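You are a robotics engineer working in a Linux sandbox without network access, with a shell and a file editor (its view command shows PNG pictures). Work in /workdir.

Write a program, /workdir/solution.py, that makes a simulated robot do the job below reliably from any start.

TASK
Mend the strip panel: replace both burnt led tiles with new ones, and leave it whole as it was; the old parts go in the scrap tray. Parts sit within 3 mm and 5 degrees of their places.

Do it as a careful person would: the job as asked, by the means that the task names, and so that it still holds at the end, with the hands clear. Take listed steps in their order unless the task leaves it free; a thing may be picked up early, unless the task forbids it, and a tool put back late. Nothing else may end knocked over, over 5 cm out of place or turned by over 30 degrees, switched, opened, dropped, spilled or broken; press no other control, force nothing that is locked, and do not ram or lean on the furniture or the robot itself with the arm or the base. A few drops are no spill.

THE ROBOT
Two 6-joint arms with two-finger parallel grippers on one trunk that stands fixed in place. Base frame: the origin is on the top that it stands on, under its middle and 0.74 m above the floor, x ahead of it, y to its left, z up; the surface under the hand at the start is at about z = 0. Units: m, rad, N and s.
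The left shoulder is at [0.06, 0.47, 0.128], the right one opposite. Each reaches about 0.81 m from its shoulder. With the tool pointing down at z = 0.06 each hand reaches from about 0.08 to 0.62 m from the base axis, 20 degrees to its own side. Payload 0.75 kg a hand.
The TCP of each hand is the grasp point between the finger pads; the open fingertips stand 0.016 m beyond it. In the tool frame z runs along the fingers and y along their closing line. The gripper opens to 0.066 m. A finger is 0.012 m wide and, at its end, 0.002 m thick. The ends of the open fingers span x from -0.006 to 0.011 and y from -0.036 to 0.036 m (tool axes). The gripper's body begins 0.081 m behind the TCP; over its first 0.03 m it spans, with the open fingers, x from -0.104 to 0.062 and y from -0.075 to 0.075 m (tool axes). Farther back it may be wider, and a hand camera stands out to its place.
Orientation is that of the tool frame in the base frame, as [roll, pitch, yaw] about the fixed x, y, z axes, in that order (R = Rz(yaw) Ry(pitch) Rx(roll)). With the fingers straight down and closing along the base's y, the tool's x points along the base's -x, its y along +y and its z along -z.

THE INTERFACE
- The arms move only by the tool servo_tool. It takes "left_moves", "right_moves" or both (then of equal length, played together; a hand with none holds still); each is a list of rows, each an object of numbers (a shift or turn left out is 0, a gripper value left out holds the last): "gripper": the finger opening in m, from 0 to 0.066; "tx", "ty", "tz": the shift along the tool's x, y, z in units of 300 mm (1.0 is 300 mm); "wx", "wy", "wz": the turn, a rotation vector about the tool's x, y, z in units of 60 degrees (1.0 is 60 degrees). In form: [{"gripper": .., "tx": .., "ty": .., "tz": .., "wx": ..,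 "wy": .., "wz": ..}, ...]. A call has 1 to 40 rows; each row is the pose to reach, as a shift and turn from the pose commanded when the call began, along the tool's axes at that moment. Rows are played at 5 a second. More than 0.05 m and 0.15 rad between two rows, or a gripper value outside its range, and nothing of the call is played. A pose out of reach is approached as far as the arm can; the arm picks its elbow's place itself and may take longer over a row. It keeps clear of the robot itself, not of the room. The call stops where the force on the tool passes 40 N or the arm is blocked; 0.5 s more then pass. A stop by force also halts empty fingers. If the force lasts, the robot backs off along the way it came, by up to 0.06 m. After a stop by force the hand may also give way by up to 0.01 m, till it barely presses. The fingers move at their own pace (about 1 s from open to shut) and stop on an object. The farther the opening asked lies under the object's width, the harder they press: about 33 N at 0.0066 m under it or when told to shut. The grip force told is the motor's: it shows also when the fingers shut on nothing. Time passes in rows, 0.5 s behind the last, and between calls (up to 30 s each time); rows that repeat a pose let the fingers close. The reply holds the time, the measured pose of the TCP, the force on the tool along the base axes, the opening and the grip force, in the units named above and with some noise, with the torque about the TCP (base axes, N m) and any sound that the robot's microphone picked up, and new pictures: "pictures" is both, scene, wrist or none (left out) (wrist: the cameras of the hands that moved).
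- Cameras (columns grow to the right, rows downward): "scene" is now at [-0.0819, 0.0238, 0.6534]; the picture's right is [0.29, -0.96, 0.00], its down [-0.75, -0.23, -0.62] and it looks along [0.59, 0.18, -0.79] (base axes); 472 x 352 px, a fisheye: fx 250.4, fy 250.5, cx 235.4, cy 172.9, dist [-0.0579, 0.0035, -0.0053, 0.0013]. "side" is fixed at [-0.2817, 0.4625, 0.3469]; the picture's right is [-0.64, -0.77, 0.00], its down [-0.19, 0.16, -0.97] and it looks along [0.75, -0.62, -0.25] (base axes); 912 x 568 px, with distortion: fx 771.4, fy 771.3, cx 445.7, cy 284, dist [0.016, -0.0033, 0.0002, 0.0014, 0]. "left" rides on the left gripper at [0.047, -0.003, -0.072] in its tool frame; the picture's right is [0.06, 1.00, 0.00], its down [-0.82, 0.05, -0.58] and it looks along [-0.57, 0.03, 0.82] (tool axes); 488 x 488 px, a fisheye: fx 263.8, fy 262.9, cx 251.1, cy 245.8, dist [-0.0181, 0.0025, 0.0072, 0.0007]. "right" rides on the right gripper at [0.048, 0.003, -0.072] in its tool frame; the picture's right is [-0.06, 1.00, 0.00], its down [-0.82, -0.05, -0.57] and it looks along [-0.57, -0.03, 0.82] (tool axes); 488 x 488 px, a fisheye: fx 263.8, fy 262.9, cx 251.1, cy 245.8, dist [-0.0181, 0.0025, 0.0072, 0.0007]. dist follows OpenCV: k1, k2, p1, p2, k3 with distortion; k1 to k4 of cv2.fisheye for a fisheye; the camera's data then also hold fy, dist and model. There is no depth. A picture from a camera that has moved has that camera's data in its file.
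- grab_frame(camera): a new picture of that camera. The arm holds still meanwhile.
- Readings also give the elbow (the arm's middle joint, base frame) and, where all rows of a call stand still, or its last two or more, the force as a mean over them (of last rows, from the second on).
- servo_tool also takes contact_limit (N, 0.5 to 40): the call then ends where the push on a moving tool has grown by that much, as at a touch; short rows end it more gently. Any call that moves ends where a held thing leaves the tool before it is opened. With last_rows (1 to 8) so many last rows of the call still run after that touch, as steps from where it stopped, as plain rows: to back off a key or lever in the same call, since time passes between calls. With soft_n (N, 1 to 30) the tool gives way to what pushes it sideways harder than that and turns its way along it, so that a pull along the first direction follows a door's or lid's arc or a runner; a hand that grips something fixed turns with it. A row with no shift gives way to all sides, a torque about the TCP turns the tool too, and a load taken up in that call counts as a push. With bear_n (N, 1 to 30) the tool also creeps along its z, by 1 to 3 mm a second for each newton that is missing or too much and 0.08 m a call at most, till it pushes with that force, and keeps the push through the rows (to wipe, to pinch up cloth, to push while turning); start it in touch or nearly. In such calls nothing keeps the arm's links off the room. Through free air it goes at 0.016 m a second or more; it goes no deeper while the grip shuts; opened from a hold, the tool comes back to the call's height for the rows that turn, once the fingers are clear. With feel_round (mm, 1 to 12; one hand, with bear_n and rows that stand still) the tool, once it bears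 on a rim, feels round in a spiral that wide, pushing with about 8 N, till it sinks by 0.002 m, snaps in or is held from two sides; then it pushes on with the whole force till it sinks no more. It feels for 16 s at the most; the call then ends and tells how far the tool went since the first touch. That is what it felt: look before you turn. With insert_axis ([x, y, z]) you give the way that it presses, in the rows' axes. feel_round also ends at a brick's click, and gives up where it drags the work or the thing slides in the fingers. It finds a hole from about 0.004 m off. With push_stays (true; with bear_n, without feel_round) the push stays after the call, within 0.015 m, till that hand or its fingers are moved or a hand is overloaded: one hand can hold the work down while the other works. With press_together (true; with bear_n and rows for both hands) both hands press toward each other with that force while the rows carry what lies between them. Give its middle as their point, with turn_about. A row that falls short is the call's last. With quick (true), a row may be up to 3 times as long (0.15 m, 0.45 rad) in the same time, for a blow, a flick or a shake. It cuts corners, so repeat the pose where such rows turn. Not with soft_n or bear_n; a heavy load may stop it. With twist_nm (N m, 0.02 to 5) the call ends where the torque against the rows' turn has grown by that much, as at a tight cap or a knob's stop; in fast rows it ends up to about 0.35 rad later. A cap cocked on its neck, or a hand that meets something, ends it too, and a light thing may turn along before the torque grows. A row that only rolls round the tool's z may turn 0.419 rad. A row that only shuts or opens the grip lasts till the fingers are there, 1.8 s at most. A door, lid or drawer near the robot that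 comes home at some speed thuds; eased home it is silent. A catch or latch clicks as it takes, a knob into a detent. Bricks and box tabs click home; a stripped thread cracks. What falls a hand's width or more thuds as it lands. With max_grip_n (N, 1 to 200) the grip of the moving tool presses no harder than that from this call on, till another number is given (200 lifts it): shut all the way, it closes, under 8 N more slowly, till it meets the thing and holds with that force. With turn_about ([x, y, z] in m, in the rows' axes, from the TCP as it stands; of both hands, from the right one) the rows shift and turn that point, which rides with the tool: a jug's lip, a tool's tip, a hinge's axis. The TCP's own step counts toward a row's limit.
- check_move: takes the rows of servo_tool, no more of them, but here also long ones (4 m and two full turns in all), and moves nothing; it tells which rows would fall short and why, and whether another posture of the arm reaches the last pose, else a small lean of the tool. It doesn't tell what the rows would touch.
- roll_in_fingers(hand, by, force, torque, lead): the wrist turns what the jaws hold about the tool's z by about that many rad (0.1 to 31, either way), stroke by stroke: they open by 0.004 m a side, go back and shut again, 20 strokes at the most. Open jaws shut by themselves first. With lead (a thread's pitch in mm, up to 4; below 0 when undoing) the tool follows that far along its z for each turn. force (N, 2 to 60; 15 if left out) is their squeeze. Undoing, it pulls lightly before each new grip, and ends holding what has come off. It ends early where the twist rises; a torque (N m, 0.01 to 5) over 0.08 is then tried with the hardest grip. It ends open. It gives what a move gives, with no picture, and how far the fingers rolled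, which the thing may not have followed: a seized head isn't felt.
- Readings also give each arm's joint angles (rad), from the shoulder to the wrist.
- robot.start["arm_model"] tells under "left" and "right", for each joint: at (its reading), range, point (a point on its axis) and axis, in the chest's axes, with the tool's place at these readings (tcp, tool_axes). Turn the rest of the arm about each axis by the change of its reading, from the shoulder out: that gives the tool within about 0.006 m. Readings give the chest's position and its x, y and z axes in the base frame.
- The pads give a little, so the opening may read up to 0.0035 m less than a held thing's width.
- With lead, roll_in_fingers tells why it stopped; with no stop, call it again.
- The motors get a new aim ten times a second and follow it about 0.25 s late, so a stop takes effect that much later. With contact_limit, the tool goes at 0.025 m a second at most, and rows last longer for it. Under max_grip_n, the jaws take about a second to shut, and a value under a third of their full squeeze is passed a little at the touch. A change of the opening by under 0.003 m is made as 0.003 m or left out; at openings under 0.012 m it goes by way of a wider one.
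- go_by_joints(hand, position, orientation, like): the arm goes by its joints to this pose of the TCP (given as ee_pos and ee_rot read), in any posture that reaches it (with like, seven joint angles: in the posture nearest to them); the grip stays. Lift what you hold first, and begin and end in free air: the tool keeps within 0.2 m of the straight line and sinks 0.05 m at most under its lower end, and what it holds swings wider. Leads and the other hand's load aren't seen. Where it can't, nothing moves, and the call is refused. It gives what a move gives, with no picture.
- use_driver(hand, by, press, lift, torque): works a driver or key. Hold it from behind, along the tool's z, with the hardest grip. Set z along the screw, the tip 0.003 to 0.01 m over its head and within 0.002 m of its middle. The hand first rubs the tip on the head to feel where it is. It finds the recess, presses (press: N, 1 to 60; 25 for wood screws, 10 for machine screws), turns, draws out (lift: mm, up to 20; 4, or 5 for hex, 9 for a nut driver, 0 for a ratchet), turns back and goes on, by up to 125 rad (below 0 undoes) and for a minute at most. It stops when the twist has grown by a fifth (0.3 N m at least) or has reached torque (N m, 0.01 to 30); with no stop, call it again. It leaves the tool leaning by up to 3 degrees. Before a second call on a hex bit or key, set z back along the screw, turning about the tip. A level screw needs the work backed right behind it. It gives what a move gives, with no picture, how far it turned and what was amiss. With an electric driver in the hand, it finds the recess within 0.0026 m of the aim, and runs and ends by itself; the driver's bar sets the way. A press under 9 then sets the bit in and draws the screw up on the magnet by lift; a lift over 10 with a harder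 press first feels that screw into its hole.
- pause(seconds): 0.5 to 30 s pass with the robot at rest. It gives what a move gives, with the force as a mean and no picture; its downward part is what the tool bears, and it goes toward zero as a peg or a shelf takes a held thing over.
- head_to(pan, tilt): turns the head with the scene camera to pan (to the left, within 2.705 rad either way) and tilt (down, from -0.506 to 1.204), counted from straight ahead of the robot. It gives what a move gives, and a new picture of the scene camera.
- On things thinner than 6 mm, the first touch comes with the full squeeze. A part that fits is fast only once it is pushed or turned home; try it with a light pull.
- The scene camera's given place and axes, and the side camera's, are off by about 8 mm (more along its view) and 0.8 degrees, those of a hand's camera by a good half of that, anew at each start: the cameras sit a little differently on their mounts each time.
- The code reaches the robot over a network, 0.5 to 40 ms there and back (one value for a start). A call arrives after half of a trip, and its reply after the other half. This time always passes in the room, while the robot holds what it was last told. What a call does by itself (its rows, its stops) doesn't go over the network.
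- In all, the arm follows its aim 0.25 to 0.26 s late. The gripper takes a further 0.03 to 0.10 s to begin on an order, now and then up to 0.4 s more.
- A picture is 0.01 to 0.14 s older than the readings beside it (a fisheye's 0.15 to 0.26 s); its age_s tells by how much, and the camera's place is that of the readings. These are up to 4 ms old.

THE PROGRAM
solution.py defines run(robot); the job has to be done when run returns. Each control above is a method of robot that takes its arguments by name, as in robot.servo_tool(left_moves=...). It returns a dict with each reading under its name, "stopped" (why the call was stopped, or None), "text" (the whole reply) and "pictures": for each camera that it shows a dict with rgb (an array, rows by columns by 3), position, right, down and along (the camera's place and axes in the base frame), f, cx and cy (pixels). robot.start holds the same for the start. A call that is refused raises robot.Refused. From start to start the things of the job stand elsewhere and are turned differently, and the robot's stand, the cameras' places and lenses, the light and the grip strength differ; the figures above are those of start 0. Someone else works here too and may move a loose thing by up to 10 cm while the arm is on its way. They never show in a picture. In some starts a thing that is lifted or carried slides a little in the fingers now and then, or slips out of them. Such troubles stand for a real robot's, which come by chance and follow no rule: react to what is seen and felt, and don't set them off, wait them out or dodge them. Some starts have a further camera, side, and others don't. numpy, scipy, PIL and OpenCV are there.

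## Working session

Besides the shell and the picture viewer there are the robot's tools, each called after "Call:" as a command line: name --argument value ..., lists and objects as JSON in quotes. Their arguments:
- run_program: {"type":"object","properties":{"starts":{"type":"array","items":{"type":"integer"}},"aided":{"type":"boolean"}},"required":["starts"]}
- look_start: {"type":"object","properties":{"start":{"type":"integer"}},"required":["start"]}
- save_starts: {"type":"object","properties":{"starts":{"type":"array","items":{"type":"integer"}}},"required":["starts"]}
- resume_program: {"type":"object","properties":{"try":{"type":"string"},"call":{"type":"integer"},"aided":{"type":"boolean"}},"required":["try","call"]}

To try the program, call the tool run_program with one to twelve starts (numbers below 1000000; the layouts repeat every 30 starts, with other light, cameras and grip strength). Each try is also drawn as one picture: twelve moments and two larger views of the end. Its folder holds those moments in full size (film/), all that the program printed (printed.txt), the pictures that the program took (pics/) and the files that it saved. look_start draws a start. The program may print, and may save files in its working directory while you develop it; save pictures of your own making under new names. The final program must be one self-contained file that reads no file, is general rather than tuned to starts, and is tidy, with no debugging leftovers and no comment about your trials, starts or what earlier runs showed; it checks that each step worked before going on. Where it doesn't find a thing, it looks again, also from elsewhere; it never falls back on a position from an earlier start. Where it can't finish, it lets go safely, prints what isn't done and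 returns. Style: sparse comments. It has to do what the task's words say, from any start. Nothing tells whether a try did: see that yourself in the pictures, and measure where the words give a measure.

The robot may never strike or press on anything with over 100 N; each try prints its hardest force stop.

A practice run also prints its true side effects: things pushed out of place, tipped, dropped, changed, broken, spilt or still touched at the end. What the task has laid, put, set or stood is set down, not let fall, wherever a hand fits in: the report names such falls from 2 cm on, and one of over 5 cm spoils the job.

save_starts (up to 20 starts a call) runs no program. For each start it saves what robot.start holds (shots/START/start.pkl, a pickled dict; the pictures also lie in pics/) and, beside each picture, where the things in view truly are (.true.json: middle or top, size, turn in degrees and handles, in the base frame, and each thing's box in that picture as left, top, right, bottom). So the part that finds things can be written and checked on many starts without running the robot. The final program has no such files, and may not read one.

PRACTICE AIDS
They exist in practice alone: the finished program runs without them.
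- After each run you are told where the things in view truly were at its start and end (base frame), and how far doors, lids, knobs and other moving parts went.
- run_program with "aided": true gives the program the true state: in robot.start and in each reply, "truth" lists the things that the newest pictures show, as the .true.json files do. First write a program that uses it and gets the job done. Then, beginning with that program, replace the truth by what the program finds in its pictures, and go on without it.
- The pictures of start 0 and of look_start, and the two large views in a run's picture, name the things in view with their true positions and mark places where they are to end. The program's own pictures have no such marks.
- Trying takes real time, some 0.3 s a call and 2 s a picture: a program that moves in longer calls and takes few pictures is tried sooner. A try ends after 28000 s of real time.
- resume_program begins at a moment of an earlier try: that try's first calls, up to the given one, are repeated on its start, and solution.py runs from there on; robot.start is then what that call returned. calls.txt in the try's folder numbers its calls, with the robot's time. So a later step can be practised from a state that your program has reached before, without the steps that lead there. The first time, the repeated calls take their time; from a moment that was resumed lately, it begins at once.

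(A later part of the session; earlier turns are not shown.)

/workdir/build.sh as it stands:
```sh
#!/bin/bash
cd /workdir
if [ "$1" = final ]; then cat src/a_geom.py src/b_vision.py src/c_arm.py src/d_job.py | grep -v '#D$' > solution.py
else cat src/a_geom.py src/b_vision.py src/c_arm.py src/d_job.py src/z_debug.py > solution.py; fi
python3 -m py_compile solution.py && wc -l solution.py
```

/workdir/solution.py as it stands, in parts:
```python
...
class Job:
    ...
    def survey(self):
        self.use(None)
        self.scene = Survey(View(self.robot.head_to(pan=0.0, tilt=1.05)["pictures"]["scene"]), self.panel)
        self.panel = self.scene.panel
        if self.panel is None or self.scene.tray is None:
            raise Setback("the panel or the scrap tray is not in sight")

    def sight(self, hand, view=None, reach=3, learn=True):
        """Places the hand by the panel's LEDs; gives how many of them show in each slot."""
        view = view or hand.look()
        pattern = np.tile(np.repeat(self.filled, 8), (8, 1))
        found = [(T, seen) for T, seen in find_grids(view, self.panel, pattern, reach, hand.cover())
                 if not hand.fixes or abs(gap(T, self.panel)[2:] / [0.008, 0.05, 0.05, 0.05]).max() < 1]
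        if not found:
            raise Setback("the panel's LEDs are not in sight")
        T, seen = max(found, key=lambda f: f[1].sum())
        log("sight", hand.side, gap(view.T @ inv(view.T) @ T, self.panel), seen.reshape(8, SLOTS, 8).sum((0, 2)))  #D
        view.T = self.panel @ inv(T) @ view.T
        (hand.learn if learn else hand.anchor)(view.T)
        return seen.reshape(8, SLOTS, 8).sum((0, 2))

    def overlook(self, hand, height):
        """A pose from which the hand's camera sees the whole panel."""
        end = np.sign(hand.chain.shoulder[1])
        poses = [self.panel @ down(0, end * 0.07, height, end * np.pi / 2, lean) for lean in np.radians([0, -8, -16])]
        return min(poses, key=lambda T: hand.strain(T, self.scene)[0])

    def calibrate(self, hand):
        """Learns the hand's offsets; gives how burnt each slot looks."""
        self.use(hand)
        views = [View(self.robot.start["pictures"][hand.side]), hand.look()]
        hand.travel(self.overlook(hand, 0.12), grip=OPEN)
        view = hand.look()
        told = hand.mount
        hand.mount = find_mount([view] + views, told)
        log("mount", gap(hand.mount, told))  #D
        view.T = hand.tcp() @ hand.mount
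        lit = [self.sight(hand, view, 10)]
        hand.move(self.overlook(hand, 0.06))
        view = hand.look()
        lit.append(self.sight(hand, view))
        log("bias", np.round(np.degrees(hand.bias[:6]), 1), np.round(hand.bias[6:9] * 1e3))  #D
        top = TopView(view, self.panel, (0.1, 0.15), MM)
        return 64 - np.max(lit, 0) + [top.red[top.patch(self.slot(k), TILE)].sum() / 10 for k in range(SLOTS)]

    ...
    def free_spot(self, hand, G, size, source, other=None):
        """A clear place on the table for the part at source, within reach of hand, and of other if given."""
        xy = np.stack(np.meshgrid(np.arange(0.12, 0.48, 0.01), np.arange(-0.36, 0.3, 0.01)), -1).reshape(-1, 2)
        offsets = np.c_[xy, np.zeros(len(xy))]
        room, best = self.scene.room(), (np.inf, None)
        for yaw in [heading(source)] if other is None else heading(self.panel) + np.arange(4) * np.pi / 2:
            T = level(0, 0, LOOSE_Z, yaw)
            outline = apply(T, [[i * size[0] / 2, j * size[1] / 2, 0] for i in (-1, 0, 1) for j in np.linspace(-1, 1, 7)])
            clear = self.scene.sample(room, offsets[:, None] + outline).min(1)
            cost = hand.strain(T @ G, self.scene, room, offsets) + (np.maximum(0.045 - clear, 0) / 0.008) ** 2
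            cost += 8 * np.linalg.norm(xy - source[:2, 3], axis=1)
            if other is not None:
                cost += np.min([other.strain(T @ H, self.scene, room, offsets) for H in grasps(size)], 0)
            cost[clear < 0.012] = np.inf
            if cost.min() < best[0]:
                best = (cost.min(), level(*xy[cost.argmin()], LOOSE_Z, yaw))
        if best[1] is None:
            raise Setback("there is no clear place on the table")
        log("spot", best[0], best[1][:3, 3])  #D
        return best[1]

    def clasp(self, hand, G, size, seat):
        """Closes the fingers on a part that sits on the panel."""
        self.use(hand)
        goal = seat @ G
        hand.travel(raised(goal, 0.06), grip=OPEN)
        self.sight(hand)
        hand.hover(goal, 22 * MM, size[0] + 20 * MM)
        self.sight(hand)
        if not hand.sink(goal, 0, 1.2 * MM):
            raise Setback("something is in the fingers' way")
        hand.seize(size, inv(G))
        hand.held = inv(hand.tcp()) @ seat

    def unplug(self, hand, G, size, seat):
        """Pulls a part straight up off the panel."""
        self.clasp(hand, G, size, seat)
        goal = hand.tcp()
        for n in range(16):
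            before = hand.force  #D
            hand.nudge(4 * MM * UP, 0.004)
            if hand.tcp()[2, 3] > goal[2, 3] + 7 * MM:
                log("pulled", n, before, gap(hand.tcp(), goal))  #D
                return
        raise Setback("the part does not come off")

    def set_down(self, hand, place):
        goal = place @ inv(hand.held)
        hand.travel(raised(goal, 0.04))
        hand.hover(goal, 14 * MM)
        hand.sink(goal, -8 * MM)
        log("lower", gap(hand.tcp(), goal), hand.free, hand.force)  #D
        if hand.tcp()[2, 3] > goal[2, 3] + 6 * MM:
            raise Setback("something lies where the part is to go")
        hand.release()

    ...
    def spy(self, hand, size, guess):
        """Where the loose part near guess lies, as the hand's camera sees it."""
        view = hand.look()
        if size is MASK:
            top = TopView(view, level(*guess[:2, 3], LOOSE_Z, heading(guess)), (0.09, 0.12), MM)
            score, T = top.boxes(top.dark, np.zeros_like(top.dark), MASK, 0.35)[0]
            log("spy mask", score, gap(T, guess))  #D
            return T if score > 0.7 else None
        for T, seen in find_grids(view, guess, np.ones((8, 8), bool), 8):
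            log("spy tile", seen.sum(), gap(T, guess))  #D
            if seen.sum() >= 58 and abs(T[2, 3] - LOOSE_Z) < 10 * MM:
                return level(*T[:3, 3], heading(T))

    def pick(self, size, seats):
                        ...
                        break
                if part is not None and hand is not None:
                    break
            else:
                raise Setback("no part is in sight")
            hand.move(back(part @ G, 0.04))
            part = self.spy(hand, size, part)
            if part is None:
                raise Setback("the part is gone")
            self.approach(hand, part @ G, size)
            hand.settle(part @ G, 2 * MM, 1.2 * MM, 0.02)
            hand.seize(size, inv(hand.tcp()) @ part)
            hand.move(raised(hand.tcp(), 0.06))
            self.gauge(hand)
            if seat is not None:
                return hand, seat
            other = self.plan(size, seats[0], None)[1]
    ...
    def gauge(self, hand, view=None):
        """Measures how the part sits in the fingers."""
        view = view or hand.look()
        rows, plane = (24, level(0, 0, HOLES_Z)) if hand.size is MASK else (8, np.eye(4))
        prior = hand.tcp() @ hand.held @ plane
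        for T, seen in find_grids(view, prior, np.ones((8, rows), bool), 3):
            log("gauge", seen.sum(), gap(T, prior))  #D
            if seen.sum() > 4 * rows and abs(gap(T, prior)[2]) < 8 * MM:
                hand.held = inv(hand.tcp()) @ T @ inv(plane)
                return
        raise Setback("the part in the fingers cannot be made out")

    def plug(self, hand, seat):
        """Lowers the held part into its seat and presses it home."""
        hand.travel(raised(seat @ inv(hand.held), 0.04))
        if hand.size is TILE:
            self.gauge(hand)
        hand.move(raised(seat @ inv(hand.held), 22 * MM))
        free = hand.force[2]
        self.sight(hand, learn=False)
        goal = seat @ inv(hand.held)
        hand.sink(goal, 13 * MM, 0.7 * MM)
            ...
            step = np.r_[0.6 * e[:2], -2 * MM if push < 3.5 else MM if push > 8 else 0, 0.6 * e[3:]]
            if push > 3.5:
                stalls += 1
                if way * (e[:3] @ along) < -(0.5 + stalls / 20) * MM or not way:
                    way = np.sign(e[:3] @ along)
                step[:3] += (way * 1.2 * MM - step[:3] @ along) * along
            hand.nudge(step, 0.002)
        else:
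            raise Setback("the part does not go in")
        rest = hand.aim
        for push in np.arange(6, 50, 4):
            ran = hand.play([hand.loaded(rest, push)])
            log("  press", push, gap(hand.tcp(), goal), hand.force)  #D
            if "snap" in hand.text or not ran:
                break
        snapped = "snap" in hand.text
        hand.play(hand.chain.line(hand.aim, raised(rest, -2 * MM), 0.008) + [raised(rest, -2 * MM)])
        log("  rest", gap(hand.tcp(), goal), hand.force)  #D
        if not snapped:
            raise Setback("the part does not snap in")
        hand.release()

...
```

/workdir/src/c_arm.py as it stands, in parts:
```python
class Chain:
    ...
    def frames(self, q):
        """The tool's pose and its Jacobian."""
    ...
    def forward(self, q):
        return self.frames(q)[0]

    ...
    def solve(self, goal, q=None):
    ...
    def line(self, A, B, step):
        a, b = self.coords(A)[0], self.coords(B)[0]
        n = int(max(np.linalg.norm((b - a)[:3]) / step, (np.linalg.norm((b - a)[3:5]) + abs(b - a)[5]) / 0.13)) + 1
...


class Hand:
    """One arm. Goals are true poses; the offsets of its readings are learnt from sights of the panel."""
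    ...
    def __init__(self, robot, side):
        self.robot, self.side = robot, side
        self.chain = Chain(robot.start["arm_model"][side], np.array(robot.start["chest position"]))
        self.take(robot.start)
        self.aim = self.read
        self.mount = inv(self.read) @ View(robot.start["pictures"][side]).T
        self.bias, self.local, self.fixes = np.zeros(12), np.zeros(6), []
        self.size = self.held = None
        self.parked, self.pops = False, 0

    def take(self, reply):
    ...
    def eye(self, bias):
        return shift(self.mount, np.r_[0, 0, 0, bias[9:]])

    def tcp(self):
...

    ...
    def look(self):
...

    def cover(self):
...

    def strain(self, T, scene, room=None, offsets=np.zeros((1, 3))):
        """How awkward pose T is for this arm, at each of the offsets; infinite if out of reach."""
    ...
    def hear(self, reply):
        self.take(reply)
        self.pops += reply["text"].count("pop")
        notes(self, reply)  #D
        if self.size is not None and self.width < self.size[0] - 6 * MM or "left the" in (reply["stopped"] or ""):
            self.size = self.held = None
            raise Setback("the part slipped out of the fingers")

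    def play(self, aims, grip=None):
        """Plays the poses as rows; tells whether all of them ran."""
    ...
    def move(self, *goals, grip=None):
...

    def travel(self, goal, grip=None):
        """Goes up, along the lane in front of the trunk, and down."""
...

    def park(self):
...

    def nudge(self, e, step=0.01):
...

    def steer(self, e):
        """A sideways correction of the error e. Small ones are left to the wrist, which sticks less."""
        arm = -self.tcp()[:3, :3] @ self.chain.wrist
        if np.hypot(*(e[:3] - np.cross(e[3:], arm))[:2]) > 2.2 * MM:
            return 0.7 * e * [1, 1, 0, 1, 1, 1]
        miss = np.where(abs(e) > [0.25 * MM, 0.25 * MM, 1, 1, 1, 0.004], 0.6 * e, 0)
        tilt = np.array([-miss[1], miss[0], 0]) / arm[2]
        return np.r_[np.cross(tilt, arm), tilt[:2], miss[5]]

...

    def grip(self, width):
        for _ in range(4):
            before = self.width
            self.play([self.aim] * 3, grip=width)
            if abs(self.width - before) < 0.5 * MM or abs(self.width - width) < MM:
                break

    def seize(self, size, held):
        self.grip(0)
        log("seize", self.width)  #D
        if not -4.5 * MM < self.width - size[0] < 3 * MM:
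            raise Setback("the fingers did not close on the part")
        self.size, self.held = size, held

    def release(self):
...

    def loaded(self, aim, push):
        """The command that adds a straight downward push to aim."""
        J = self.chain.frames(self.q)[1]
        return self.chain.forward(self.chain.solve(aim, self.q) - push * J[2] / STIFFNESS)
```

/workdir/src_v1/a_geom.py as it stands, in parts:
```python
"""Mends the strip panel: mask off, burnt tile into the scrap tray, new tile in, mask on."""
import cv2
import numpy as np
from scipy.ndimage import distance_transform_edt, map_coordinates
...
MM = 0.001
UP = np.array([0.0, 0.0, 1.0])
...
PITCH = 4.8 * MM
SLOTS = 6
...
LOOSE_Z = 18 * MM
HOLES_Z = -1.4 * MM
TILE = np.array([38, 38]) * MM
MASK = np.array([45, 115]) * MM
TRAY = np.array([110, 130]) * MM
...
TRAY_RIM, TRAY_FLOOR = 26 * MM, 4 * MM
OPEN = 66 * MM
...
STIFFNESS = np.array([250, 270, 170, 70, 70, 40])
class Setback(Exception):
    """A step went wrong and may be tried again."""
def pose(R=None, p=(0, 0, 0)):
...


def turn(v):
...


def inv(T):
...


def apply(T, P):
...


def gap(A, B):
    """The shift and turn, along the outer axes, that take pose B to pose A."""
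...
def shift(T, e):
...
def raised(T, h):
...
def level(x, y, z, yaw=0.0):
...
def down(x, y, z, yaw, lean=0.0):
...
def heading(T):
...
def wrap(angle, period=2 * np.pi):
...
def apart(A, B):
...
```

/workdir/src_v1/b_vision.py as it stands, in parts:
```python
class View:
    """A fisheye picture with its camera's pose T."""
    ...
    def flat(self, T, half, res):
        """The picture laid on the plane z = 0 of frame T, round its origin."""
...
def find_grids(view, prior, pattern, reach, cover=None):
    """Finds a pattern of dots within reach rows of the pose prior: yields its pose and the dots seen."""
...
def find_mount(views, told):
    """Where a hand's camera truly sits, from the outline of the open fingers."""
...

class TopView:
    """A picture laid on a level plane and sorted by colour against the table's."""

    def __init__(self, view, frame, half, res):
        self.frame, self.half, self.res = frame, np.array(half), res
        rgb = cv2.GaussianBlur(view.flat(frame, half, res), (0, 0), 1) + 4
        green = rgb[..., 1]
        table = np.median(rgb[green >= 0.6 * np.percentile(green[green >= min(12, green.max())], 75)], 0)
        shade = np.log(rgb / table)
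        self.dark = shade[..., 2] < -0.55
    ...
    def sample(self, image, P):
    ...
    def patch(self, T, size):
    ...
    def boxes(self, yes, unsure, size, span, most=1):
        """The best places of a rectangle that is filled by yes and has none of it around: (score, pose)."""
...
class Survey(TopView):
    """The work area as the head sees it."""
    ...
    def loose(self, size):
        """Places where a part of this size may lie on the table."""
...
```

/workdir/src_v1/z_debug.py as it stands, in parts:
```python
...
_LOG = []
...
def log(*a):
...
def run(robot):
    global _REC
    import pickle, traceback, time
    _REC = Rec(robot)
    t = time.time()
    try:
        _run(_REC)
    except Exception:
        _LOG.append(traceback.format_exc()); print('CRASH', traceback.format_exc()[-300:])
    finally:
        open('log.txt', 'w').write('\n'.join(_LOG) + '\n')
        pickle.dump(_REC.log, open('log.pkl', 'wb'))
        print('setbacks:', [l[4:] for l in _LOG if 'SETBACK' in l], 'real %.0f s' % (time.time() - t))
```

```bash
cd /workdir; cat > tmp/exp3.py <<'E'

def _run(robot):
    for side, T in (("right", down(0.31, 0.05, 0.13, -np.pi / 2, np.radians(-16))), ("right", down(0.31, -0.11, 0.13, -np.pi / 2)),
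                    ("left", down(0.31, 0.05, 0.13, np.pi / 2))):
        if side == "left":
            h.move(down(0.27, -0.4, 0.2, np.pi))
            h = Hand(robot, side)
        elif T[1, 3] > 0:
            l = Hand(robot, "left")
            h = Hand(robot, side)
            T = min((down(0.31, 0.05, 0.13, -np.pi / 2, np.radians(a)) for a in (-8, 8)), key=lambda T: np.linalg.norm(apply(T, h.chain.wrist) - h.chain.shoulder))
            l.move(down(0.27, 0.4, 0.2, np.pi)); left = l
        if side == "left": h = left
        def joints(dq):
            return h.chain.forward(h.chain.solve(h.aim, h.q) + dq)
        for mode in ("all", "wrist"):
          for rep in range(3):
            h.move(raised(T, 0.03)); h.move(T)
            out = []
            way = h.chain.solve(raised(T, 0.01), h.q) - h.chain.solve(T, h.q)
            for it in range(4):
                e = gap(T, h.tcp()); out.append(np.round(-e[:3] * 1e3, 1))
                if it == 3: break
                if mode == "all":
                    aim = shift(h.aim, e * [1, 1, 1, 1, 1, 1])
                    q = h.chain.solve(aim, h.q)
                    h.play([h.chain.forward(q + 1.5 * way + [0.015, 0, 0, 0.025, 0, 0.025])] * 2 + [aim])
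                else:
                    arm = -h.tcp()[:3, :3] @ h.chain.wrist
                    tilt = np.array([-e[1], e[0], 0]) / arm[2]
                    aim = shift(h.aim, np.r_[np.cross(tilt, arm), tilt[:2], e[5]])
                    q = h.chain.solve(aim, h.q)
                    h.play([h.chain.forward(q + [0, 0, 0, 0.025, 0.025 * np.sign(way[4]), 0.025])] * 2 + [aim])
            for d in (7, 5):
                h.play([raised(h.aim, -d * MM)]); out.append(np.round(gap(h.tcp(), T)[:3] * 1e3, 1))
            log(side[0], mode, *out)
E
cat src/a_geom.py src/b_vision.py src/c_arm.py src/d_job.py src/z_debug.py tmp/exp3.py > solution.py; python3 -m py_compile solution.py
```

```text
(no output)
```

Call:
run_program --starts '[0,12]'

```text
start 0: the program ran to its end; ended at 131 s after 128 calls; force stops 0; side effects: none; picture: runs/014_start0/film.png
truly, at the start (base frame, m): led tile middle [0.31, 0.086, 0.044], turned -90.0 degrees; led tile middle [0.439, -0.013, 0.008], turned -6.0 degrees; led tile middle [0.31, 0.009, 0.044], turned -90.0 degrees; led tile middle [0.31, -0.029, 0.044], turned -90.0 degrees; led tile middle [0.31, -0.068, 0.044], turned -90.0 degrees; led tile middle [0.158, 0.007, 0.008], turned -18.0 degrees; louvred mask middle [0.31, 0.048, 0.046], turned -90.0 degrees; louvred mask middle [0.31, -0.068, 0.046], turned -90.0 degrees; burnt led tile middle [0.31, 0.048, 0.044], turned -90.0 degrees; burnt led tile middle [0.31, -0.106, 0.044], turned -90.0 degrees; scrap tray inside top [0.33, -0.285, 0.004], turned -90.0 degrees; scrap tray middle [0.33, -0.285, 0.013], turned -90.0 degrees; leaflet middle [0.623, 0.054, 0.133], turned -85.0 degrees; blue driver middle [0.36, 0.475, 0.01], turned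 -89.0 degrees; short green bar middle [0.265, 0.475, 0.009], turned -2.0 degrees
truly, at the end (base frame, m): led tile middle [0.31, 0.086, 0.044], turned -90.0 degrees; led tile middle [0.439, -0.013, 0.008], turned -6.0 degrees; led tile middle [0.31, 0.009, 0.044], turned -90.0 degrees; led tile middle [0.31, -0.029, 0.044], turned -90.0 degrees; led tile middle [0.31, -0.068, 0.044], turned -90.0 degrees; led tile middle [0.158, 0.007, 0.008], turned -18.0 degrees; louvred mask middle [0.31, 0.048, 0.046], turned -90.0 degrees; louvred mask middle [0.31, -0.068, 0.046], turned -90.0 degrees; burnt led tile middle [0.31, 0.048, 0.044], turned -90.0 degrees; burnt led tile middle [0.31, -0.106, 0.044], turned -90.0 degrees; scrap tray inside top [0.33, -0.285, 0.004], turned -90.0 degrees; scrap tray middle [0.33, -0.285, 0.013], turned -90.0 degrees; leaflet middle [0.623, 0.054, 0.133], turned -85.0 degrees; blue driver middle [0.36, 0.475, 0.01], turned -89.0 degrees; short green bar middle [0.265, 0.475, 0.009], turned -2.0 degrees
setbacks: [] real 238 s

start 12: the program ran to its end; ended at 135 s after 128 calls; force stops 0; side effects: none; picture: runs/014_start12/film.png
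truly, at the start (base frame, m): led tile middle [0.31, 0.086, 0.044], turned -90.0 degrees; led tile middle [0.424, 0.029, 0.008], turned 168.0 degrees; led tile middle [0.31, 0.009, 0.044], turned -90.0 degrees; led tile middle [0.31, -0.029, 0.044], turned -90.0 degrees; led tile middle [0.31, -0.068, 0.044], turned -90.0 degrees; led tile middle [0.438, 0.156, 0.008], turned -128.0 degrees; louvred mask middle [0.31, 0.048, 0.046], turned -90.0 degrees; louvred mask middle [0.31, -0.068, 0.046], turned -90.0 degrees; burnt led tile middle [0.31, 0.048, 0.044], turned -90.0 degrees; burnt led tile middle [0.31, -0.106, 0.044], turned -90.0 degrees; scrap tray inside top [0.33, -0.285, 0.004], turned -90.0 degrees; scrap tray middle [0.33, -0.285, 0.013], turned -90.0 degrees; leaflet middle [0.61, 0.04, 0.133], turned -86.0 degrees
truly, at the end (base frame, m): led tile middle [0.31, 0.086, 0.044], turned -90.0 degrees; led tile middle [0.424, 0.029, 0.008], turned 168.0 degrees; led tile middle [0.31, 0.009, 0.044], turned -90.0 degrees; led tile middle [0.31, -0.029, 0.044], turned -90.0 degrees; led tile middle [0.31, -0.068, 0.044], turned -90.0 degrees; led tile middle [0.438, 0.156, 0.008], turned -128.0 degrees; louvred mask middle [0.31, 0.048, 0.046], turned -90.0 degrees; louvred mask middle [0.31, -0.068, 0.046], turned -90.0 degrees; burnt led tile middle [0.31, 0.048, 0.044], turned -90.0 degrees; burnt led tile middle [0.31, -0.106, 0.044], turned -90.0 degrees; scrap tray inside top [0.33, -0.285, 0.004], turned -90.0 degrees; scrap tray middle [0.33, -0.285, 0.013], turned -90.0 degrees; leaflet middle [0.61, 0.04, 0.133], turned -86.0 degrees; blue driver middle [0.36, 0.475, 0.01], turned -89.0 degrees; short green bar middle [0.265, 0.475,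 0.009], turned -2.0 degrees
setbacks: [] real 241 s
```

```bash
cd /workdir; cat runs/014_start0/log.txt runs/014_start12/log.txt | cut -c1-170
```

```text
  9 r all [3.2 -0.9 -13.7] [-6.1 2.6 0.2] [1.2 -0.1 9.2] [-1.2 0.5 -1.3] [0.0 -0.2 -12.3] [0.2 0.0 -17.8]
 16 r all [1.5 0.8 -12.7] [-4.3 2.8 0.2] [0.7 -1.1 -0.2] [-1.1 -0.8 -0.6] [-0.9 -0.6 -6.1] [-0.4 -0.1 -10.7]
 23 r all [0.9 0.6 -11.6] [-4.5 3.6 -0.7] [1.5 -1.1 -0.6] [-0.9 0.1 6.4] [-0.8 -0.9 -5.4] [-0.6 -0.9 -11.8]
 30 r wrist [0.2 0.9 -14.1] [0.2 -0.3 -13.2] [-0.6 -0.2 -11.8] [0.3 -0.3 -10.9] [0.6 0.2 -18.3] [0.8 0.3 -23.2]
 37 r wrist [1.1 1.5 -12.4] [-0.9 -1.3 -13.5] [-1.6 -1.5 -9.5] [1.1 -0.0 -10.0] [2.2 1.7 -19.7] [2.1 1.5 -25.8]
 44 r wrist [0.8 0.6 -13.3] [-0.5 -0.4 -12.3] [-0.4 -0.1 -12.6] [-0.6 -0.8 -10.4] [0.8 0.6 -19.6] [0.8 0.1 -25.4]
 51 r all [-1.1 1.8 2.4] [-1.1 0.3 3.2] [-0.4 0.2 -0.1] [0.2 0.1 -1.1] [1.4 0.2 -7.7] [1.4 0.0 -12.5]
 58 r all [2.4 0.7 1.8] [-4.2 2.1 0.5] [-0.8 0.6 -0.3] [-0.7 0.3 0.9] [0.3 -0.6 -4.6] [0.3 -0.5 -9.3]
 65 r all [0.7 0.1 1.3] [-3.4 3.4 1.2] [0.4 0.0 1.9] [-0.3 0.1 -2.1] [0.2 0.1 -7.3] [0.3 0.1 -11.9]
 72 r wrist [-0.0 -0.3 1.5] [-0.9 -0.1 1.4] [0.4 0.8 1.2] [0.2 -0.5 1.1] [1.8 1.5 -1.5] [1.3 0.8 -6.8]
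 79 r wrist [0.9 0.4 2.9] [-0.5 -0.0 2.1] [-1.3 -0.8 2.1] [0.6 1.2 1.9] [1.2 1.7 -2.6] [1.5 2.1 -7.5]
 86 r wrist [1.0 0.3 3.4] [-1.0 -0.0 2.8] [-0.2 -0.5 2.4] [-0.2 1.2 2.1] [0.6 1.6 -2.4] [0.8 0.9 -7.0]
 94 l all [1.8 -1.1 7.0] [-1.6 -1.8 -0.9] [-0.8 -0.3 -4.0] [-0.5 -0.7 -0.1] [-0.5 0.2 -6.6] [-0.0 -0.5 -9.1]
101 l all [0.4 -0.1 -1.2] [-1.1 -1.8 1.0] [1.8 1.3 -3.5] [-1.5 -2.1 2.4] [-0.9 -2.4 -2.3] [-0.7 -2.3 -6.5]
108 l all [-0.4 -1.5 1.3] [-0.5 -0.6 -0.7] [-0.4 0.9 -2.6] [-0.1 -0.2 -0.8] [0.6 -0.3 -4.9] [0.7 -0.7 -8.6]
115 l wrist [0.1 -1.0 1.2] [-1.0 0.6 0.9] [0.2 0.3 0.8] [-0.8 1.2 1.4] [1.2 -1.6 -0.7] [1.2 -1.9 -5.1]
122 l wrist [0.5 -0.9 1.0] [-0.7 0.5 1.0] [-0.2 0.5 0.8] [-0.6 -0.6 0.4] [1.1 -1.5 -3.0] [1.0 -1.1 -8.4]
129 l wrist [0.4 -0.1 0.1] [-1.9 1.3 0.0] [0.2 -1.1 0.0] [-0.3 0.3 0.0] [0.8 -1.5 -2.3] [1.4 -2.0 -5.9]
  9 r all [2.7 -0.3 -12.8] [-4.7 3.2 0.4] [-0.0 0.2 0.4] [-1.4 -0.3 1.8] [-0.4 -0.2 -5.7] [-0.2 -0.9 -12.5]
 16 r all [2.1 0.4 -12.7] [-5.1 2.1 -0.1] [1.5 0.6 2.7] [0.0 -0.1 1.3] [0.7 -0.4 -8.2] [0.7 -0.9 -13.4]
 23 r all [1.5 1.3 -12.8] [-3.9 1.3 -0.2] [0.3 -0.1 -0.2] [0.4 -0.2 7.3] [1.8 -0.7 0.3] [1.6 -0.9 -7.8]
 30 r wrist [2.8 -0.1 -12.5] [-1.2 -1.9 -11.5] [-0.2 0.5 -9.1] [0.2 1.0 -8.9] [0.9 1.7 -17.2] [0.6 1.5 -24.9]
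 37 r wrist [3.3 -0.2 -11.4] [-2.0 -0.9 -12.0] [1.2 0.6 -12.2] [0.1 0.5 -9.4] [0.4 0.8 -19.1] [0.2 0.1 -24.9]
 44 r wrist [2.2 -0.5 -13.1] [-0.5 -0.3 -9.3] [-0.5 -0.7 -7.2] [0.4 -0.0 -5.3] [1.2 1.8 -12.9] [1.2 1.4 -20.6]
 51 r all [-0.6 1.7 3.3] [-1.3 1.0 -0.0] [0.4 -0.7 -0.8] [0.2 0.4 0.6] [0.7 -0.1 -4.1] [1.0 0.2 -9.4]
 58 r all [0.0 0.7 2.6] [-2.2 1.3 1.6] [1.0 0.4 1.3] [-0.8 0.4 -3.0] [0.4 0.0 -7.6] [0.4 -0.3 -12.3]
 65 r all [1.2 1.5 3.5] [-1.8 1.3 1.0] [-0.8 0.5 0.4] [0.3 -0.7 -1.9] [0.6 -0.9 -6.2] [0.6 -1.3 -12.0]
 72 r wrist [1.6 -0.6 2.9] [-0.0 -0.0 2.2] [-0.8 -1.5 2.2] [0.5 0.5 2.2] [1.5 2.0 -1.4] [1.6 2.3 -6.4]
 79 r wrist [2.2 0.7 4.5] [-2.0 -2.5 2.4] [1.3 0.5 1.7] [-0.4 -0.8 1.7] [1.1 1.0 -2.7] [1.1 1.4 -6.5]
 86 r wrist [1.3 0.5 3.3] [-0.3 -2.6 2.6] [-0.0 2.2 2.5] [0.4 -0.5 2.2] [1.0 -0.1 -1.4] [1.2 -0.0 -6.7]
 94 l all [0.9 0.1 6.5] [-1.5 -2.1 0.3] [-0.3 -1.1 -3.3] [-0.9 -0.1 -3.0] [-0.6 0.9 -9.7] [-0.7 1.1 -13.7]
101 l all [0.6 0.2 -2.3] [-2.5 -2.2 -0.1] [-0.7 -0.5 -0.0] [0.4 0.1 -0.6] [1.5 0.1 -4.4] [1.5 0.1 -7.8]
108 l all [2.0 -0.0 1.9] [-2.6 -1.8 1.2] [-1.1 -1.0 3.7] [-0.2 -0.1 0.6] [0.2 0.0 -7.3] [0.6 0.1 -12.3]
115 l wrist [1.5 -1.1 -0.1] [-0.9 0.3 -1.1] [0.2 0.5 -1.0] [-0.1 -0.6 -1.4] [0.3 -0.8 -5.2] [0.3 -0.9 -8.7]
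122 l wrist [0.9 -0.6 -1.3] [-1.1 2.2 -2.1] [-0.5 -1.0 -1.8] [1.2 -0.4 -1.8] [1.8 -1.5 -5.5] [1.8 -1.8 -8.8]
129 l wrist [1.6 -1.2 0.6] [-1.2 1.7 -1.1] [0.2 -1.2 -1.1] [-0.5 0.7 -1.2] [0.4 -0.2 -4.5] [0.5 -0.2 -8.7]
```

```bash
cd /workdir; python3 - <<'E'
s=open('src/c_arm.py').read()
a=s.index("    def steer(self"); b=s.index("    def grip(self")
s=s[:a]+'''    def steer(self, e, coarse):
        """A sideways correction of the error e. Small ones are left to the wrist, which sticks less."""
        arm = -self.tcp()[:3, :3] @ self.chain.wrist
        if coarse and np.hypot(*(e[:3] - np.cross(e[3:], arm))[:2]) > 3 * MM:
            return 0.7 * e * [1, 1, 0, 1, 1, 1]
        miss = np.where(abs(e) > [0.4 * MM, 0.4 * MM, 1, 1, 1, 0.005], 0.6 * e, 0)
        tilt = np.array([-miss[1], miss[0], 0]) / arm[2]
        return np.r_[np.cross(tilt, arm), tilt[:2], miss[5]]

    def hover(self, goal, height, grip=None):
        """Comes down to height above goal, allowing for the sag, and notes the force in free air."""
        aim = shift(self.aim, gap(raised(goal, height), self.tcp()))
        ran = self.play(self.chain.line(self.aim, aim, 0.008) + [aim], grip)
        miss = gap(raised(goal, height), self.tcp())
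        if not ran or np.hypot(*miss[:2]) > 12 * MM or self.force[2] > 15:
            raise Setback("the hand does not get to its place")
        self.free = max(self.force[2], 2)

    def sink(self, goal, floor, slack=None):
        """Steps down to floor above goal, and waits there to be within slack; False at a touch."""
        waits = 0
        for _ in range(50):
            e = gap(goal, self.tcp())
            way = -e[2] - floor
            log("  dn", -e, self.force)  #D
            if self.force[2] > self.free + 4.5:
                return False
            step = self.steer(e, slack is not None)
            if way > 0:
                step[2] -= np.clip(0.4 * way, 1.5 * MM, 5 * MM)
            elif slack is None or np.hypot(*e[:2]) + 0.03 * abs(e[5]) < slack or waits == 8:
                return True
            else:
                waits += 1
            self.nudge(step)
        raise Setback("the hand does not get down")

'''+s[b:]
a=s.index("    def loaded(self")
s=s[:a]+'''    def press(self):
        """Pushes straight down, ever harder, till the held part snaps in; tells whether it did."""
        rest = self.aim
        q = self.chain.solve(rest, self.q)
        for push in np.arange(6, 60, 4):
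            ran = self.play([self.chain.forward(q - push * self.chain.frames(self.q)[1][2] / STIFFNESS)])
            log("  press", push, self.tcp()[2, 3] * 1e3, self.force)  #D
            snapped = "snap" in self.text
            if snapped or not ran:
                break
        self.play(self.chain.line(self.aim, rest, 0.008) + [rest])
        return snapped or "snap" in self.text

'''
s=s.replace("        self.parked, self.pops = False, 0\n","        self.parked, self.pops, self.free = False, 0, 0\n")
s=s.replace("""    def seize(self, size, held):
        self.grip(0)
""","""    def seize(self, size, place):
        self.grip(0)
""").replace("self.size, self.held = size, held","self.size, self.held = size, inv(self.tcp()) @ place")
s=s.replace("""            self.size = self.held = None
            raise Setback("the part slipped""","""            self.lost, self.size, self.held = self.tcp() @ self.held, None, None
            raise Setback("the part slipped""").replace("""if self.size is not None and self.width < self.size[0] - 6 * MM or "left the" in (reply["stopped"] or ""):""","""if self.size is not None and (self.width < self.size[0] - 6 * MM or "left the" in (reply["stopped"] or "")):""")
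s=s.replace("self.size = self.held = None\n        self.parked,","self.size = self.held = self.lost = None\n        self.parked,")
open('src/c_arm.py','w').write(s)
E
cat > src/d_job.py <<'E'

class Part:
    """A tile or a mask: its place, if known, and the turns by which it may go into its seat."""

    def __init__(self, size, place=None, seat=None, burnt=False):
        self.size, self.place, self.seat, self.burnt = size, place, seat, burnt
        self.fast = place is not None
        self.turns = np.radians([0, 180, 90, -90] if size is TILE else [0])
        self.grasps = [down(0, 0, -7 * MM, yaw, lean) @ pose(p=(-2 * MM, 0, -10 * MM))
                       for yaw in np.radians([90, -90, 0, 180] if size is TILE else [90, -90])
                       for lean in np.radians([0, 8, -8, 16, -16, 24, -24])]

    def targets(self, G):
        """Its poses in the seat at which grasp G leaves the fingers at the seat's two free sides."""
        return [self.seat @ level(0, 0, 0, a) for a in self.turns if abs((turn(a * UP) @ G[:3, 1])[0]) > 0.9]


def back(T, distance):
    return T @ pose(p=(0, 0, -distance))


def retry(step, *args):
    for left in (3, 2, 1, 0):
        try:
            return step(*args)
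        except Setback as trouble:
            log("SETBACK", step.__name__, trouble)  #D
            if not left:
                raise


class Job:
    def __init__(self, robot):
        self.robot = robot
        self.hands = [Hand(robot, side) for side in ("right", "left")]
        self.panel = self.scene = None
        self.filled = np.ones(SLOTS, bool)
        self.pans = itertools.cycle([0.0, -0.2, 0.2])
        self.halves = itertools.cycle([28 * MM, -28 * MM])
        self.pan, self.half = next(self.pans), next(self.halves)

    def slot(self, k):
        return self.panel @ level(0, (k - 2.5) * 8 * PITCH, 0)

    def use(self, hand):
        for other in self.hands:
            if other is not hand:
                other.park()

    def survey(self):
        self.use(None)
        scene = Survey(View(self.robot.head_to(pan=self.pan, tilt=1.05)["pictures"]["scene"]), self.panel)
        if scene.panel is None or scene.tray is None:
            self.pan = next(self.pans)
            raise Setback("the panel or the scrap tray is not in sight")
        self.scene, self.panel = scene, scene.panel

    def sight(self, hand, view=None, reach=3):
        """Places the hand by the panel's LEDs; gives how many of them show in each slot."""
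        view = view or hand.look()
        pattern = np.tile(np.repeat(self.filled, 8), (8, 1))
        found = [(T, seen) for T, seen in find_grids(view, self.panel, pattern, reach, hand.cover())
                 if not hand.fixes or abs(gap(T, self.panel)[2:] / [0.008, 0.05, 0.05, 0.05]).max() < 1]
        if not found:
            raise Setback("the panel's LEDs are not in sight")
        T, seen = max(found, key=lambda f: f[1].sum())
        log("sight", hand.side, gap(T, self.panel), seen.reshape(8, SLOTS, 8).sum((0, 2)))  #D
        view.T = self.panel @ inv(T) @ view.T
        (hand.learn if hand.held is None else hand.anchor)(view.T)
        return seen.reshape(8, SLOTS, 8).sum((0, 2))

    def overlook(self, hand, height):
        """A pose from which the hand's camera sees the whole panel."""
        end = np.sign(hand.chain.shoulder[1])
        poses = [self.panel @ down(0, end * 0.07, height, end * np.pi / 2, lean) for lean in np.radians([0, -8, -16])]
        return min(poses, key=lambda T: hand.strain(T, self.scene)[0])

    def calibrate(self, hand):
        """Learns the hand's offsets; gives how burnt each slot looks."""
        self.use(hand)
        views = [View(self.robot.start["pictures"][hand.side]), hand.look()]
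        hand.travel(self.overlook(hand, 0.12), grip=OPEN)
        view = hand.look()
        told = hand.mount
        hand.mount = find_mount([view] + views, told)
        log("mount", gap(hand.mount, told))  #D
        view.T = hand.tcp() @ hand.mount
        lit = [self.sight(hand, view, 10)]
        hand.move(self.overlook(hand, 0.06))
        view = hand.look()
        lit.append(self.sight(hand, view))
        log("bias", np.round(np.degrees(hand.bias[:6]), 1), np.round(hand.bias[6:9] * 1e3))  #D
        return 64 - np.max(lit, 0) + [scorch(view, self.slot(k)) for k in range(SLOTS)]

    def ease(self, hand, part, G):
        """The (cost, target) of bringing the part to its seat with grasp G."""
        options = [(np.inf, None)]
        for T in part.targets(G):
            blind = part.size is MASK and (T @ G)[:3, 0] @ (self.panel - T)[:3, 3] > 0
            options.append((hand.strain(T @ G, self.scene)[0] + 2 * blind, T))
        return min(options, key=lambda option: option[0])

    def plan(self, part, place):
        """The easiest (cost, hand, grasp) for the part at place, and whether it serves for the seat too."""
        on_table = place[2, 3] < 2 * LOOSE_Z
        room = self.scene.room((place, part.size + 30 * MM)) if on_table else None
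        alone = through = (np.inf, None, None)
        for hand in self.hands:
            for G in part.grasps:
                if on_table or abs((place @ G)[:3, 1] @ self.panel[:3, 0]) > 0.7:
                    cost = hand.strain(place @ G, self.scene, room)[0]
                    alone = min(alone, (cost, hand, G), key=lambda option: option[0])
                    through = min(through, (cost + self.ease(hand, part, G)[0], hand, G), key=lambda option: option[0])
        log("plan", through[0], alone[0], through[1] and through[1].side, alone[1] and alone[1].side)  #D
        return (*through, True) if through[0] < alone[0] + 8 else (alone[0] + 8, *alone[1:], False)

    def clasp(self, hand, G, size, place):
        """Closes the fingers on the part at place."""
        goal = place @ G
        hand.hover(goal, 22 * MM, size[0] + 20 * MM)
        if place[2, 3] > 2 * LOOSE_Z:
            self.sight(hand)
        if not hand.sink(goal, 1.2 * MM, 1.5 * MM):
            raise Setback("something is in the fingers' way")
        hand.seize(size, place)

    def unplug(self, part):
        """Pulls a part straight up off the panel."""
        _, hand, G, direct = self.plan(part, part.place)
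        if hand is None:
            raise Setback("the part is out of reach")
        self.use(hand)
        hand.travel(raised(part.place @ G, 0.06), grip=OPEN)
        self.sight(hand)
        self.clasp(hand, G, part.size, part.place)
        for n in range(16):
            before = hand.force  #D
            hand.nudge(4 * MM * UP, 0.004)
            if (hand.tcp() @ hand.held)[2, 3] > part.place[2, 3] + 7 * MM:
                log("pulled", n, before)  #D
                part.fast = False
                self.note(part.place, part.size, False)
                hand.nudge(0.03 * UP, 0.008)
                return hand, direct
        hand.release()
        raise Setback("the part does not come off")

    def note(self, seat, size, filled):
        if size is TILE:
            self.filled[np.argmin([apart(self.slot(k), seat) for k in range(SLOTS)])] = filled

    def spy(self, hand, part, guess):
        """Where the loose part near guess lies, as the hand's camera sees it."""
        view = hand.look()
        if part.size is MASK:
            top = TopView(view, level(*guess[:2, 3], LOOSE_Z, heading(guess)), (0.09, 0.12), MM)
            score, T = top.boxes(top.dark, np.zeros_like(top.dark), MASK, 0.35)[0]
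            log("spy mask", score, gap(T, guess))  #D
            return T if score > 0.7 else None
        for T, seen in find_grids(view, guess, np.ones((8, 8), bool), 8):
            marks = 64 - seen.sum() + scorch(view, T)
            log("spy tile", seen.sum(), marks, gap(T, guess))  #D
            if marks < 32 and (marks > 8) == part.burnt and abs(T[2, 3] - LOOSE_Z) < 12 * MM:
                return level(*T[:3, 3], heading(T))

    def guesses(self, part):
        """Where to look for a loose part, the likeliest place first."""
        if part.place is not None:
            yield part.place
        self.survey()
        found = self.scene.loose(part.size)
        log("loose", *[np.r_[s, T[:2, 3]] for s, T in found])  #D
        if part.size is MASK:
            found = [(s, level(*T[:3, 3], heading(self.panel) + wrap(heading(T) - heading(self.panel), np.pi))) for s, T in found]
        found.sort(key=lambda f: (f[0] < 0.8 * found[0][0], self.plan(part, f[1])[0] + 5 * apart(f[1], part.seat)))
        yield from (T for _, T in found)
        self.pan = next(self.pans)

    def close_in(self, part, place):
        """Brings a hand over the part, from the side that suits it once it is seen."""
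        looked = None
        for _ in range(5):
            _, hand, G, direct = self.plan(part, place)
            if hand is None:
                return None
            if looked and hand is looked[0] and np.linalg.norm(gap(place @ G, looked[1]) / np.repeat([0.03, 0.3], 3)) < 1:
                break
            self.use(hand)
            looked = hand, place @ G
            hand.travel(back(place @ G, 0.08), grip=OPEN)
            place = self.spy(hand, part, place)
            if place is None:
                return None
        part.place = place
        return hand, G, direct

    def pick(self, part):
        """Finds a loose part and lifts it."""
        for guess in self.guesses(part):
            choice = self.close_in(part, guess)
            if choice:
                break
        else:
            part.place = None
            raise Setback("the part is not in sight")
        hand, G, direct = choice
        hand.move(back(part.place @ G, 0.045))
        part.place = self.spy(hand, part, part.place)
        if part.place is None:
            raise Setback("the part is gone")
        self.clasp(hand, G, part.size, part.place)
        hand.nudge(0.04 * UP, 0.008)
        return hand, direct

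    def gauge(self, hand, view):
        """Measures how the part sits in the fingers."""
        rows, plane = (24, level(0, 0, HOLES_Z)) if hand.size is MASK else (8, np.eye(4))
        prior = hand.tcp() @ hand.held @ plane
        for T, seen in find_grids(view, prior, np.ones((8, rows), bool), 3):
            log("gauge", seen.sum(), gap(T, prior), "".join(map(str, seen.sum(0))))  #D
            if seen.sum() > 4 * rows and abs(gap(T, prior)[2]) < 10 * MM:
                hand.held = inv(hand.tcp()) @ T @ inv(plane)
                return
        raise Setback("the part in the fingers cannot be made out")

    def set_down(self, hand, part, place):
        goal = place @ inv(hand.held)
        hand.travel(raised(goal, 0.045))
        hand.hover(goal, 14 * MM)
        hand.sink(goal, -10 * MM)
        log("lower", gap(hand.tcp(), goal), hand.free, hand.force)  #D
        if hand.tcp()[2, 3] > goal[2, 3] + 9 * MM:
            hand.nudge(0.03 * UP)
            raise Setback("something lies where the part is to go")
        part.place = hand.tcp() @ hand.held
        hand.release()

    def put_aside(self, hand, part):
        """Sets the part on a clear place from where it is easily brought to its seat."""
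        xy = np.stack(np.meshgrid(np.arange(0.12, 0.48, 0.01), np.arange(-0.36, 0.3, 0.01)), -1).reshape(-1, 2)
        offsets, room, best = np.c_[xy, np.zeros(len(xy))], self.scene.room(), (np.inf, None)
        takers = sorted(((self.ease(h, part, G)[0], h, G) for h in self.hands for G in part.grasps), key=lambda t: t[0])[:8]
        for yaw in heading(self.panel) + np.arange(8 if part.size is TILE else 1) * np.pi / 4:
            T = level(0, 0, LOOSE_Z, yaw)
            outline = apply(T, [[i * part.size[0] / 2, j * part.size[1] / 2, 0] for i in (-1, 0, 1) for j in np.linspace(-1, 1, 7)])
            clear = self.scene.sample(room, offsets[:, None] + outline).min(1)
            cost = hand.strain(T @ inv(hand.held), self.scene, room, offsets) + (np.maximum(0.045 - clear, 0) / 0.008) ** 2
            cost += np.min([c + h.strain(T @ G, self.scene, room, offsets) for c, h, G in takers], 0)
            cost += 8 * np.linalg.norm(xy - hand.tcp()[:2, 3], axis=1)
            cost[clear < 0.012] = np.inf
            if cost.min() < best[0]:
                best = (cost.min(), level(*xy[cost.argmin()], LOOSE_Z, yaw))
        if best[1] is None:
            raise Setback("there is no clear place on the table")
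        log("spot", best[0], best[1][:3, 3], np.degrees(heading(best[1])))  #D
        self.scene.busy |= self.scene.patch(best[1], part.size)
        self.set_down(hand, part, best[1])

    def find_tray(self, hand, guess):
        top = TopView(hand.look(), level(*guess[:2, 3], TRAY_RIM, heading(self.panel)), (0.2, 0.2), 2 * MM)
        score, tray = top.boxes(top.red, top.black, TRAY, np.pi / 2)[0]
        log("tray", score, tray[:3, 3], np.degrees(heading(tray)))  #D
        if score < 0.2:
            raise Setback("the scrap tray is not in sight")
        return tray

    def in_tray(self, tray):
        return raised(tray @ level(0, self.half, 0), LOOSE_Z + TRAY_FLOOR - tray[2, 3])

    def target(self, hand, part):
        cost, T = self.ease(hand, part, inv(hand.held))
        if cost > 40:
            raise Setback("the seat is out of reach with this grip")
        return T

    def scrap(self, hand, part):
        """Lays the held tile in the scrap tray."""
        for _ in range(4):
            hand.travel(raised(self.target(hand, part) @ inv(hand.held), 0.08))
            self.scene.tray, last = self.find_tray(hand, self.scene.tray), part.seat
            part.seat = self.in_tray(self.scene.tray)
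            if apart(part.seat, last) < 0.03:
                break
        self.half = next(self.halves)
        self.set_down(hand, part, self.target(hand, part))
        hand.move(raised(hand.tcp(), 0.04))
        self.scene.tray = self.find_tray(hand, self.scene.tray)
        part.place = self.spy(hand, part, part.place)
        if part.place is None or (abs(apply(inv(self.scene.tray), part.place[:3, 3])[:2]) > TRAY / 2 - 15 * MM).any():
            raise Setback("the burnt tile is not in the tray")

    def line_up(self, hand, part, entry):
        """Measures the held part against the panel and brings it over its seat; gives its target."""
        aside = pose(p=-0.07 * (part.size is MASK) * self.panel[:3, 0])
        hand.travel(aside @ raised(self.target(hand, part) @ inv(hand.held), 0.05))
        view = hand.look()
        self.gauge(hand, view)
        self.sight(hand, view)
        target = self.target(hand, part)
        hand.move(raised(target @ inv(hand.held), 0.05))
        hand.hover(target @ inv(hand.held), entry + 14 * MM)
        try:
            self.sight(hand)
        except Setback:
            if hand.size is not MASK:
                raise
        return target

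    def fit(self, hand, part):
        """Lowers the held part into its seat and presses it home."""
        entry = 18.5 * MM if part.size is MASK else 10.5 * MM
        across, along = self.panel[:3, 0], self.panel[:3, 1]
        out = along @ (part.seat - self.panel)[:3, 3]
        play = 0.7 * MM * np.sign(out) * (abs(out) + part.size[1] / 2 > 22 * PITCH)
        rims = 0
        for offset in np.array([0, 0, 0.4, -0.4, 0]) * MM:
            target = self.line_up(hand, part, entry)
            goal = target @ inv(hand.held)
            door = pose(p=(play + offset) * along) @ goal
            if hand.sink(door, entry + 3.5 * MM, 0.75 * MM) and hand.sink(door, entry - 2 * MM):
                hand.sink(goal, 4.5 * MM)
            e = gap(hand.tcp(), goal)
            log("ENTRY", part.size is TILE, e, hand.force)  #D
            if e[2] < 5.2 * MM:
                break
            hand.nudge(0.035 * UP, 0.008)
            rims += part.size is TILE and e[2] < 7.5 * MM and abs(e[:3] @ across) < MM
            if rims == 2:
                part.turns = heading(inv(part.seat) @ target) + np.radians([90, -90])
                raise Setback("the plug is crosswise to its socket")
        else:
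            raise Setback("the part does not go in")
        if not hand.press():
            raise Setback("the part does not snap in")
        part.place, part.fast = target, True
        hand.release()
        self.note(part.seat, part.size, True)
        self.sight(hand)

    def let_go(self, part):
        """Leaves both hands empty and open after a setback."""
        for hand in self.hands:
            if hand.held is not None:
                retry(self.put_aside, hand, part)
            elif hand.lost is not None:
                part.place, hand.lost = part.place if part.fast else level(*hand.lost[:2, 3], LOOSE_Z, heading(hand.lost)), None
            if hand.width < OPEN - 3 * MM and not hand.parked:
                hand.release()

    def handle(self, part, finish):
        """Takes the part and finishes with it, changing the grip or starting over as needed."""
        for _ in range(10):
            try:
                self.let_go(part)
                hand, direct = self.unplug(part) if part.fast else self.pick(part)
                if direct or finish == self.put_aside:
                    return finish(hand, part)
            except Setback as trouble:
                log("SETBACK", finish.__name__, trouble)  #D
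                last = trouble
        raise last

    def mend(self):
        retry(self.survey)
        log("panel", self.panel[:3, 3], np.degrees(heading(self.panel)))  #D
        marks = np.min([retry(self.calibrate, hand) for hand in self.hands[::-1]], 0)
        log("marks", np.round(marks))  #D
        burnt = sorted(np.argsort(marks)[-2:])
        for m in sorted({k // 3 for k in burnt}):
            mask = Part(MASK, self.slot(3 * m + 1), self.slot(3 * m + 1))
            log("STEP mask off", m)  #D
            self.handle(mask, self.put_aside)
            for k in (k for k in burnt if k // 3 == m):
                log("STEP scrap", k)  #D
                self.handle(Part(TILE, self.slot(k), self.in_tray(self.scene.tray), burnt=True), self.scrap)
                log("STEP tile", k)  #D
                self.handle(Part(TILE, None, self.slot(k)), self.fit)
            log("STEP mask on", m)  #D
            self.handle(mask, self.fit)
            retry(self.survey)
        log("DONE")  #D


def run(robot):
    Job(robot).mend()
E
python3 - <<'E'
s=open('/workdir/src/a_geom.py').read()
s=s.replace('import cv2\n','import itertools\n\nimport cv2\n')
open('/workdir/src/a_geom.py','w').write(s)
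s=open('/workdir/src/b_vision.py').read()
s=s.replace('''class TopView:
''','''def scorch(view, T):
    """How much of the tile at T shows red, in LEDs' worth."""
    rgb = view.flat(T, TILE / 2 - MM, MM) + 4
    return (rgb[..., 0] > 1.7 * rgb[..., 1] + 4).sum() / 10


class TopView:
''')
open('/workdir/src/b_vision.py','w').write(s)
s=open('/workdir/src/z_debug.py').read()
s=s.replace("print('setbacks:', [l[4:] for l in _LOG if 'SETBACK' in l], 'real %.0f s' % (time.time() - t))","print('DONE' if _LOG[-1].endswith('DONE') else 'UNFINISHED', [l.replace('SETBACK ', '')[:60] for l in _LOG if 'SETBACK' in l][:12], 'real %.0f s' % (time.time() - t))")
open('/workdir/src/z_debug.py','w').write(s)
E
./build.sh; python3 -m pyflakes solution.py 2>/dev/null | head
```

```text
1039 solution.py
```

```bash
cd /workdir; python3 - <<'E'
s=open('src/d_job.py').read()
s=s.replace('''            if hand.width < OPEN - 3 * MM and not hand.parked:
                hand.release()
''','')
s=s.replace('''        for _ in range(10):
            try:
                self.let_go(part)''','''        last = Setback("the part cannot be brought within reach")
        for _ in range(10):
            try:
                self.let_go(part)''')
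open('src/d_job.py','w').write(s)
s=open('src/c_arm.py').read()
s=s.replace('''< 3 * MM:
            raise Setback("the fingers did not close''','''< 3 * MM:
            self.release()
            raise Setback("the fingers did not close''')
open('src/c_arm.py','w').write(s)
E
./build.sh
cat > dev/sum.sh <<'E'
#!/bin/bash
# key lines of a run's logs
for d in /workdir/runs/$1_start${2:-*}; do echo "== $(basename $d)"; grep -E "${3:-STEP|SETBACK|ENTRY|>>|Error|DONE}" $d/log.txt | cut -c1-${4:-130}; done
E
chmod +x dev/sum.sh
```

```text
1039 solution.py
```

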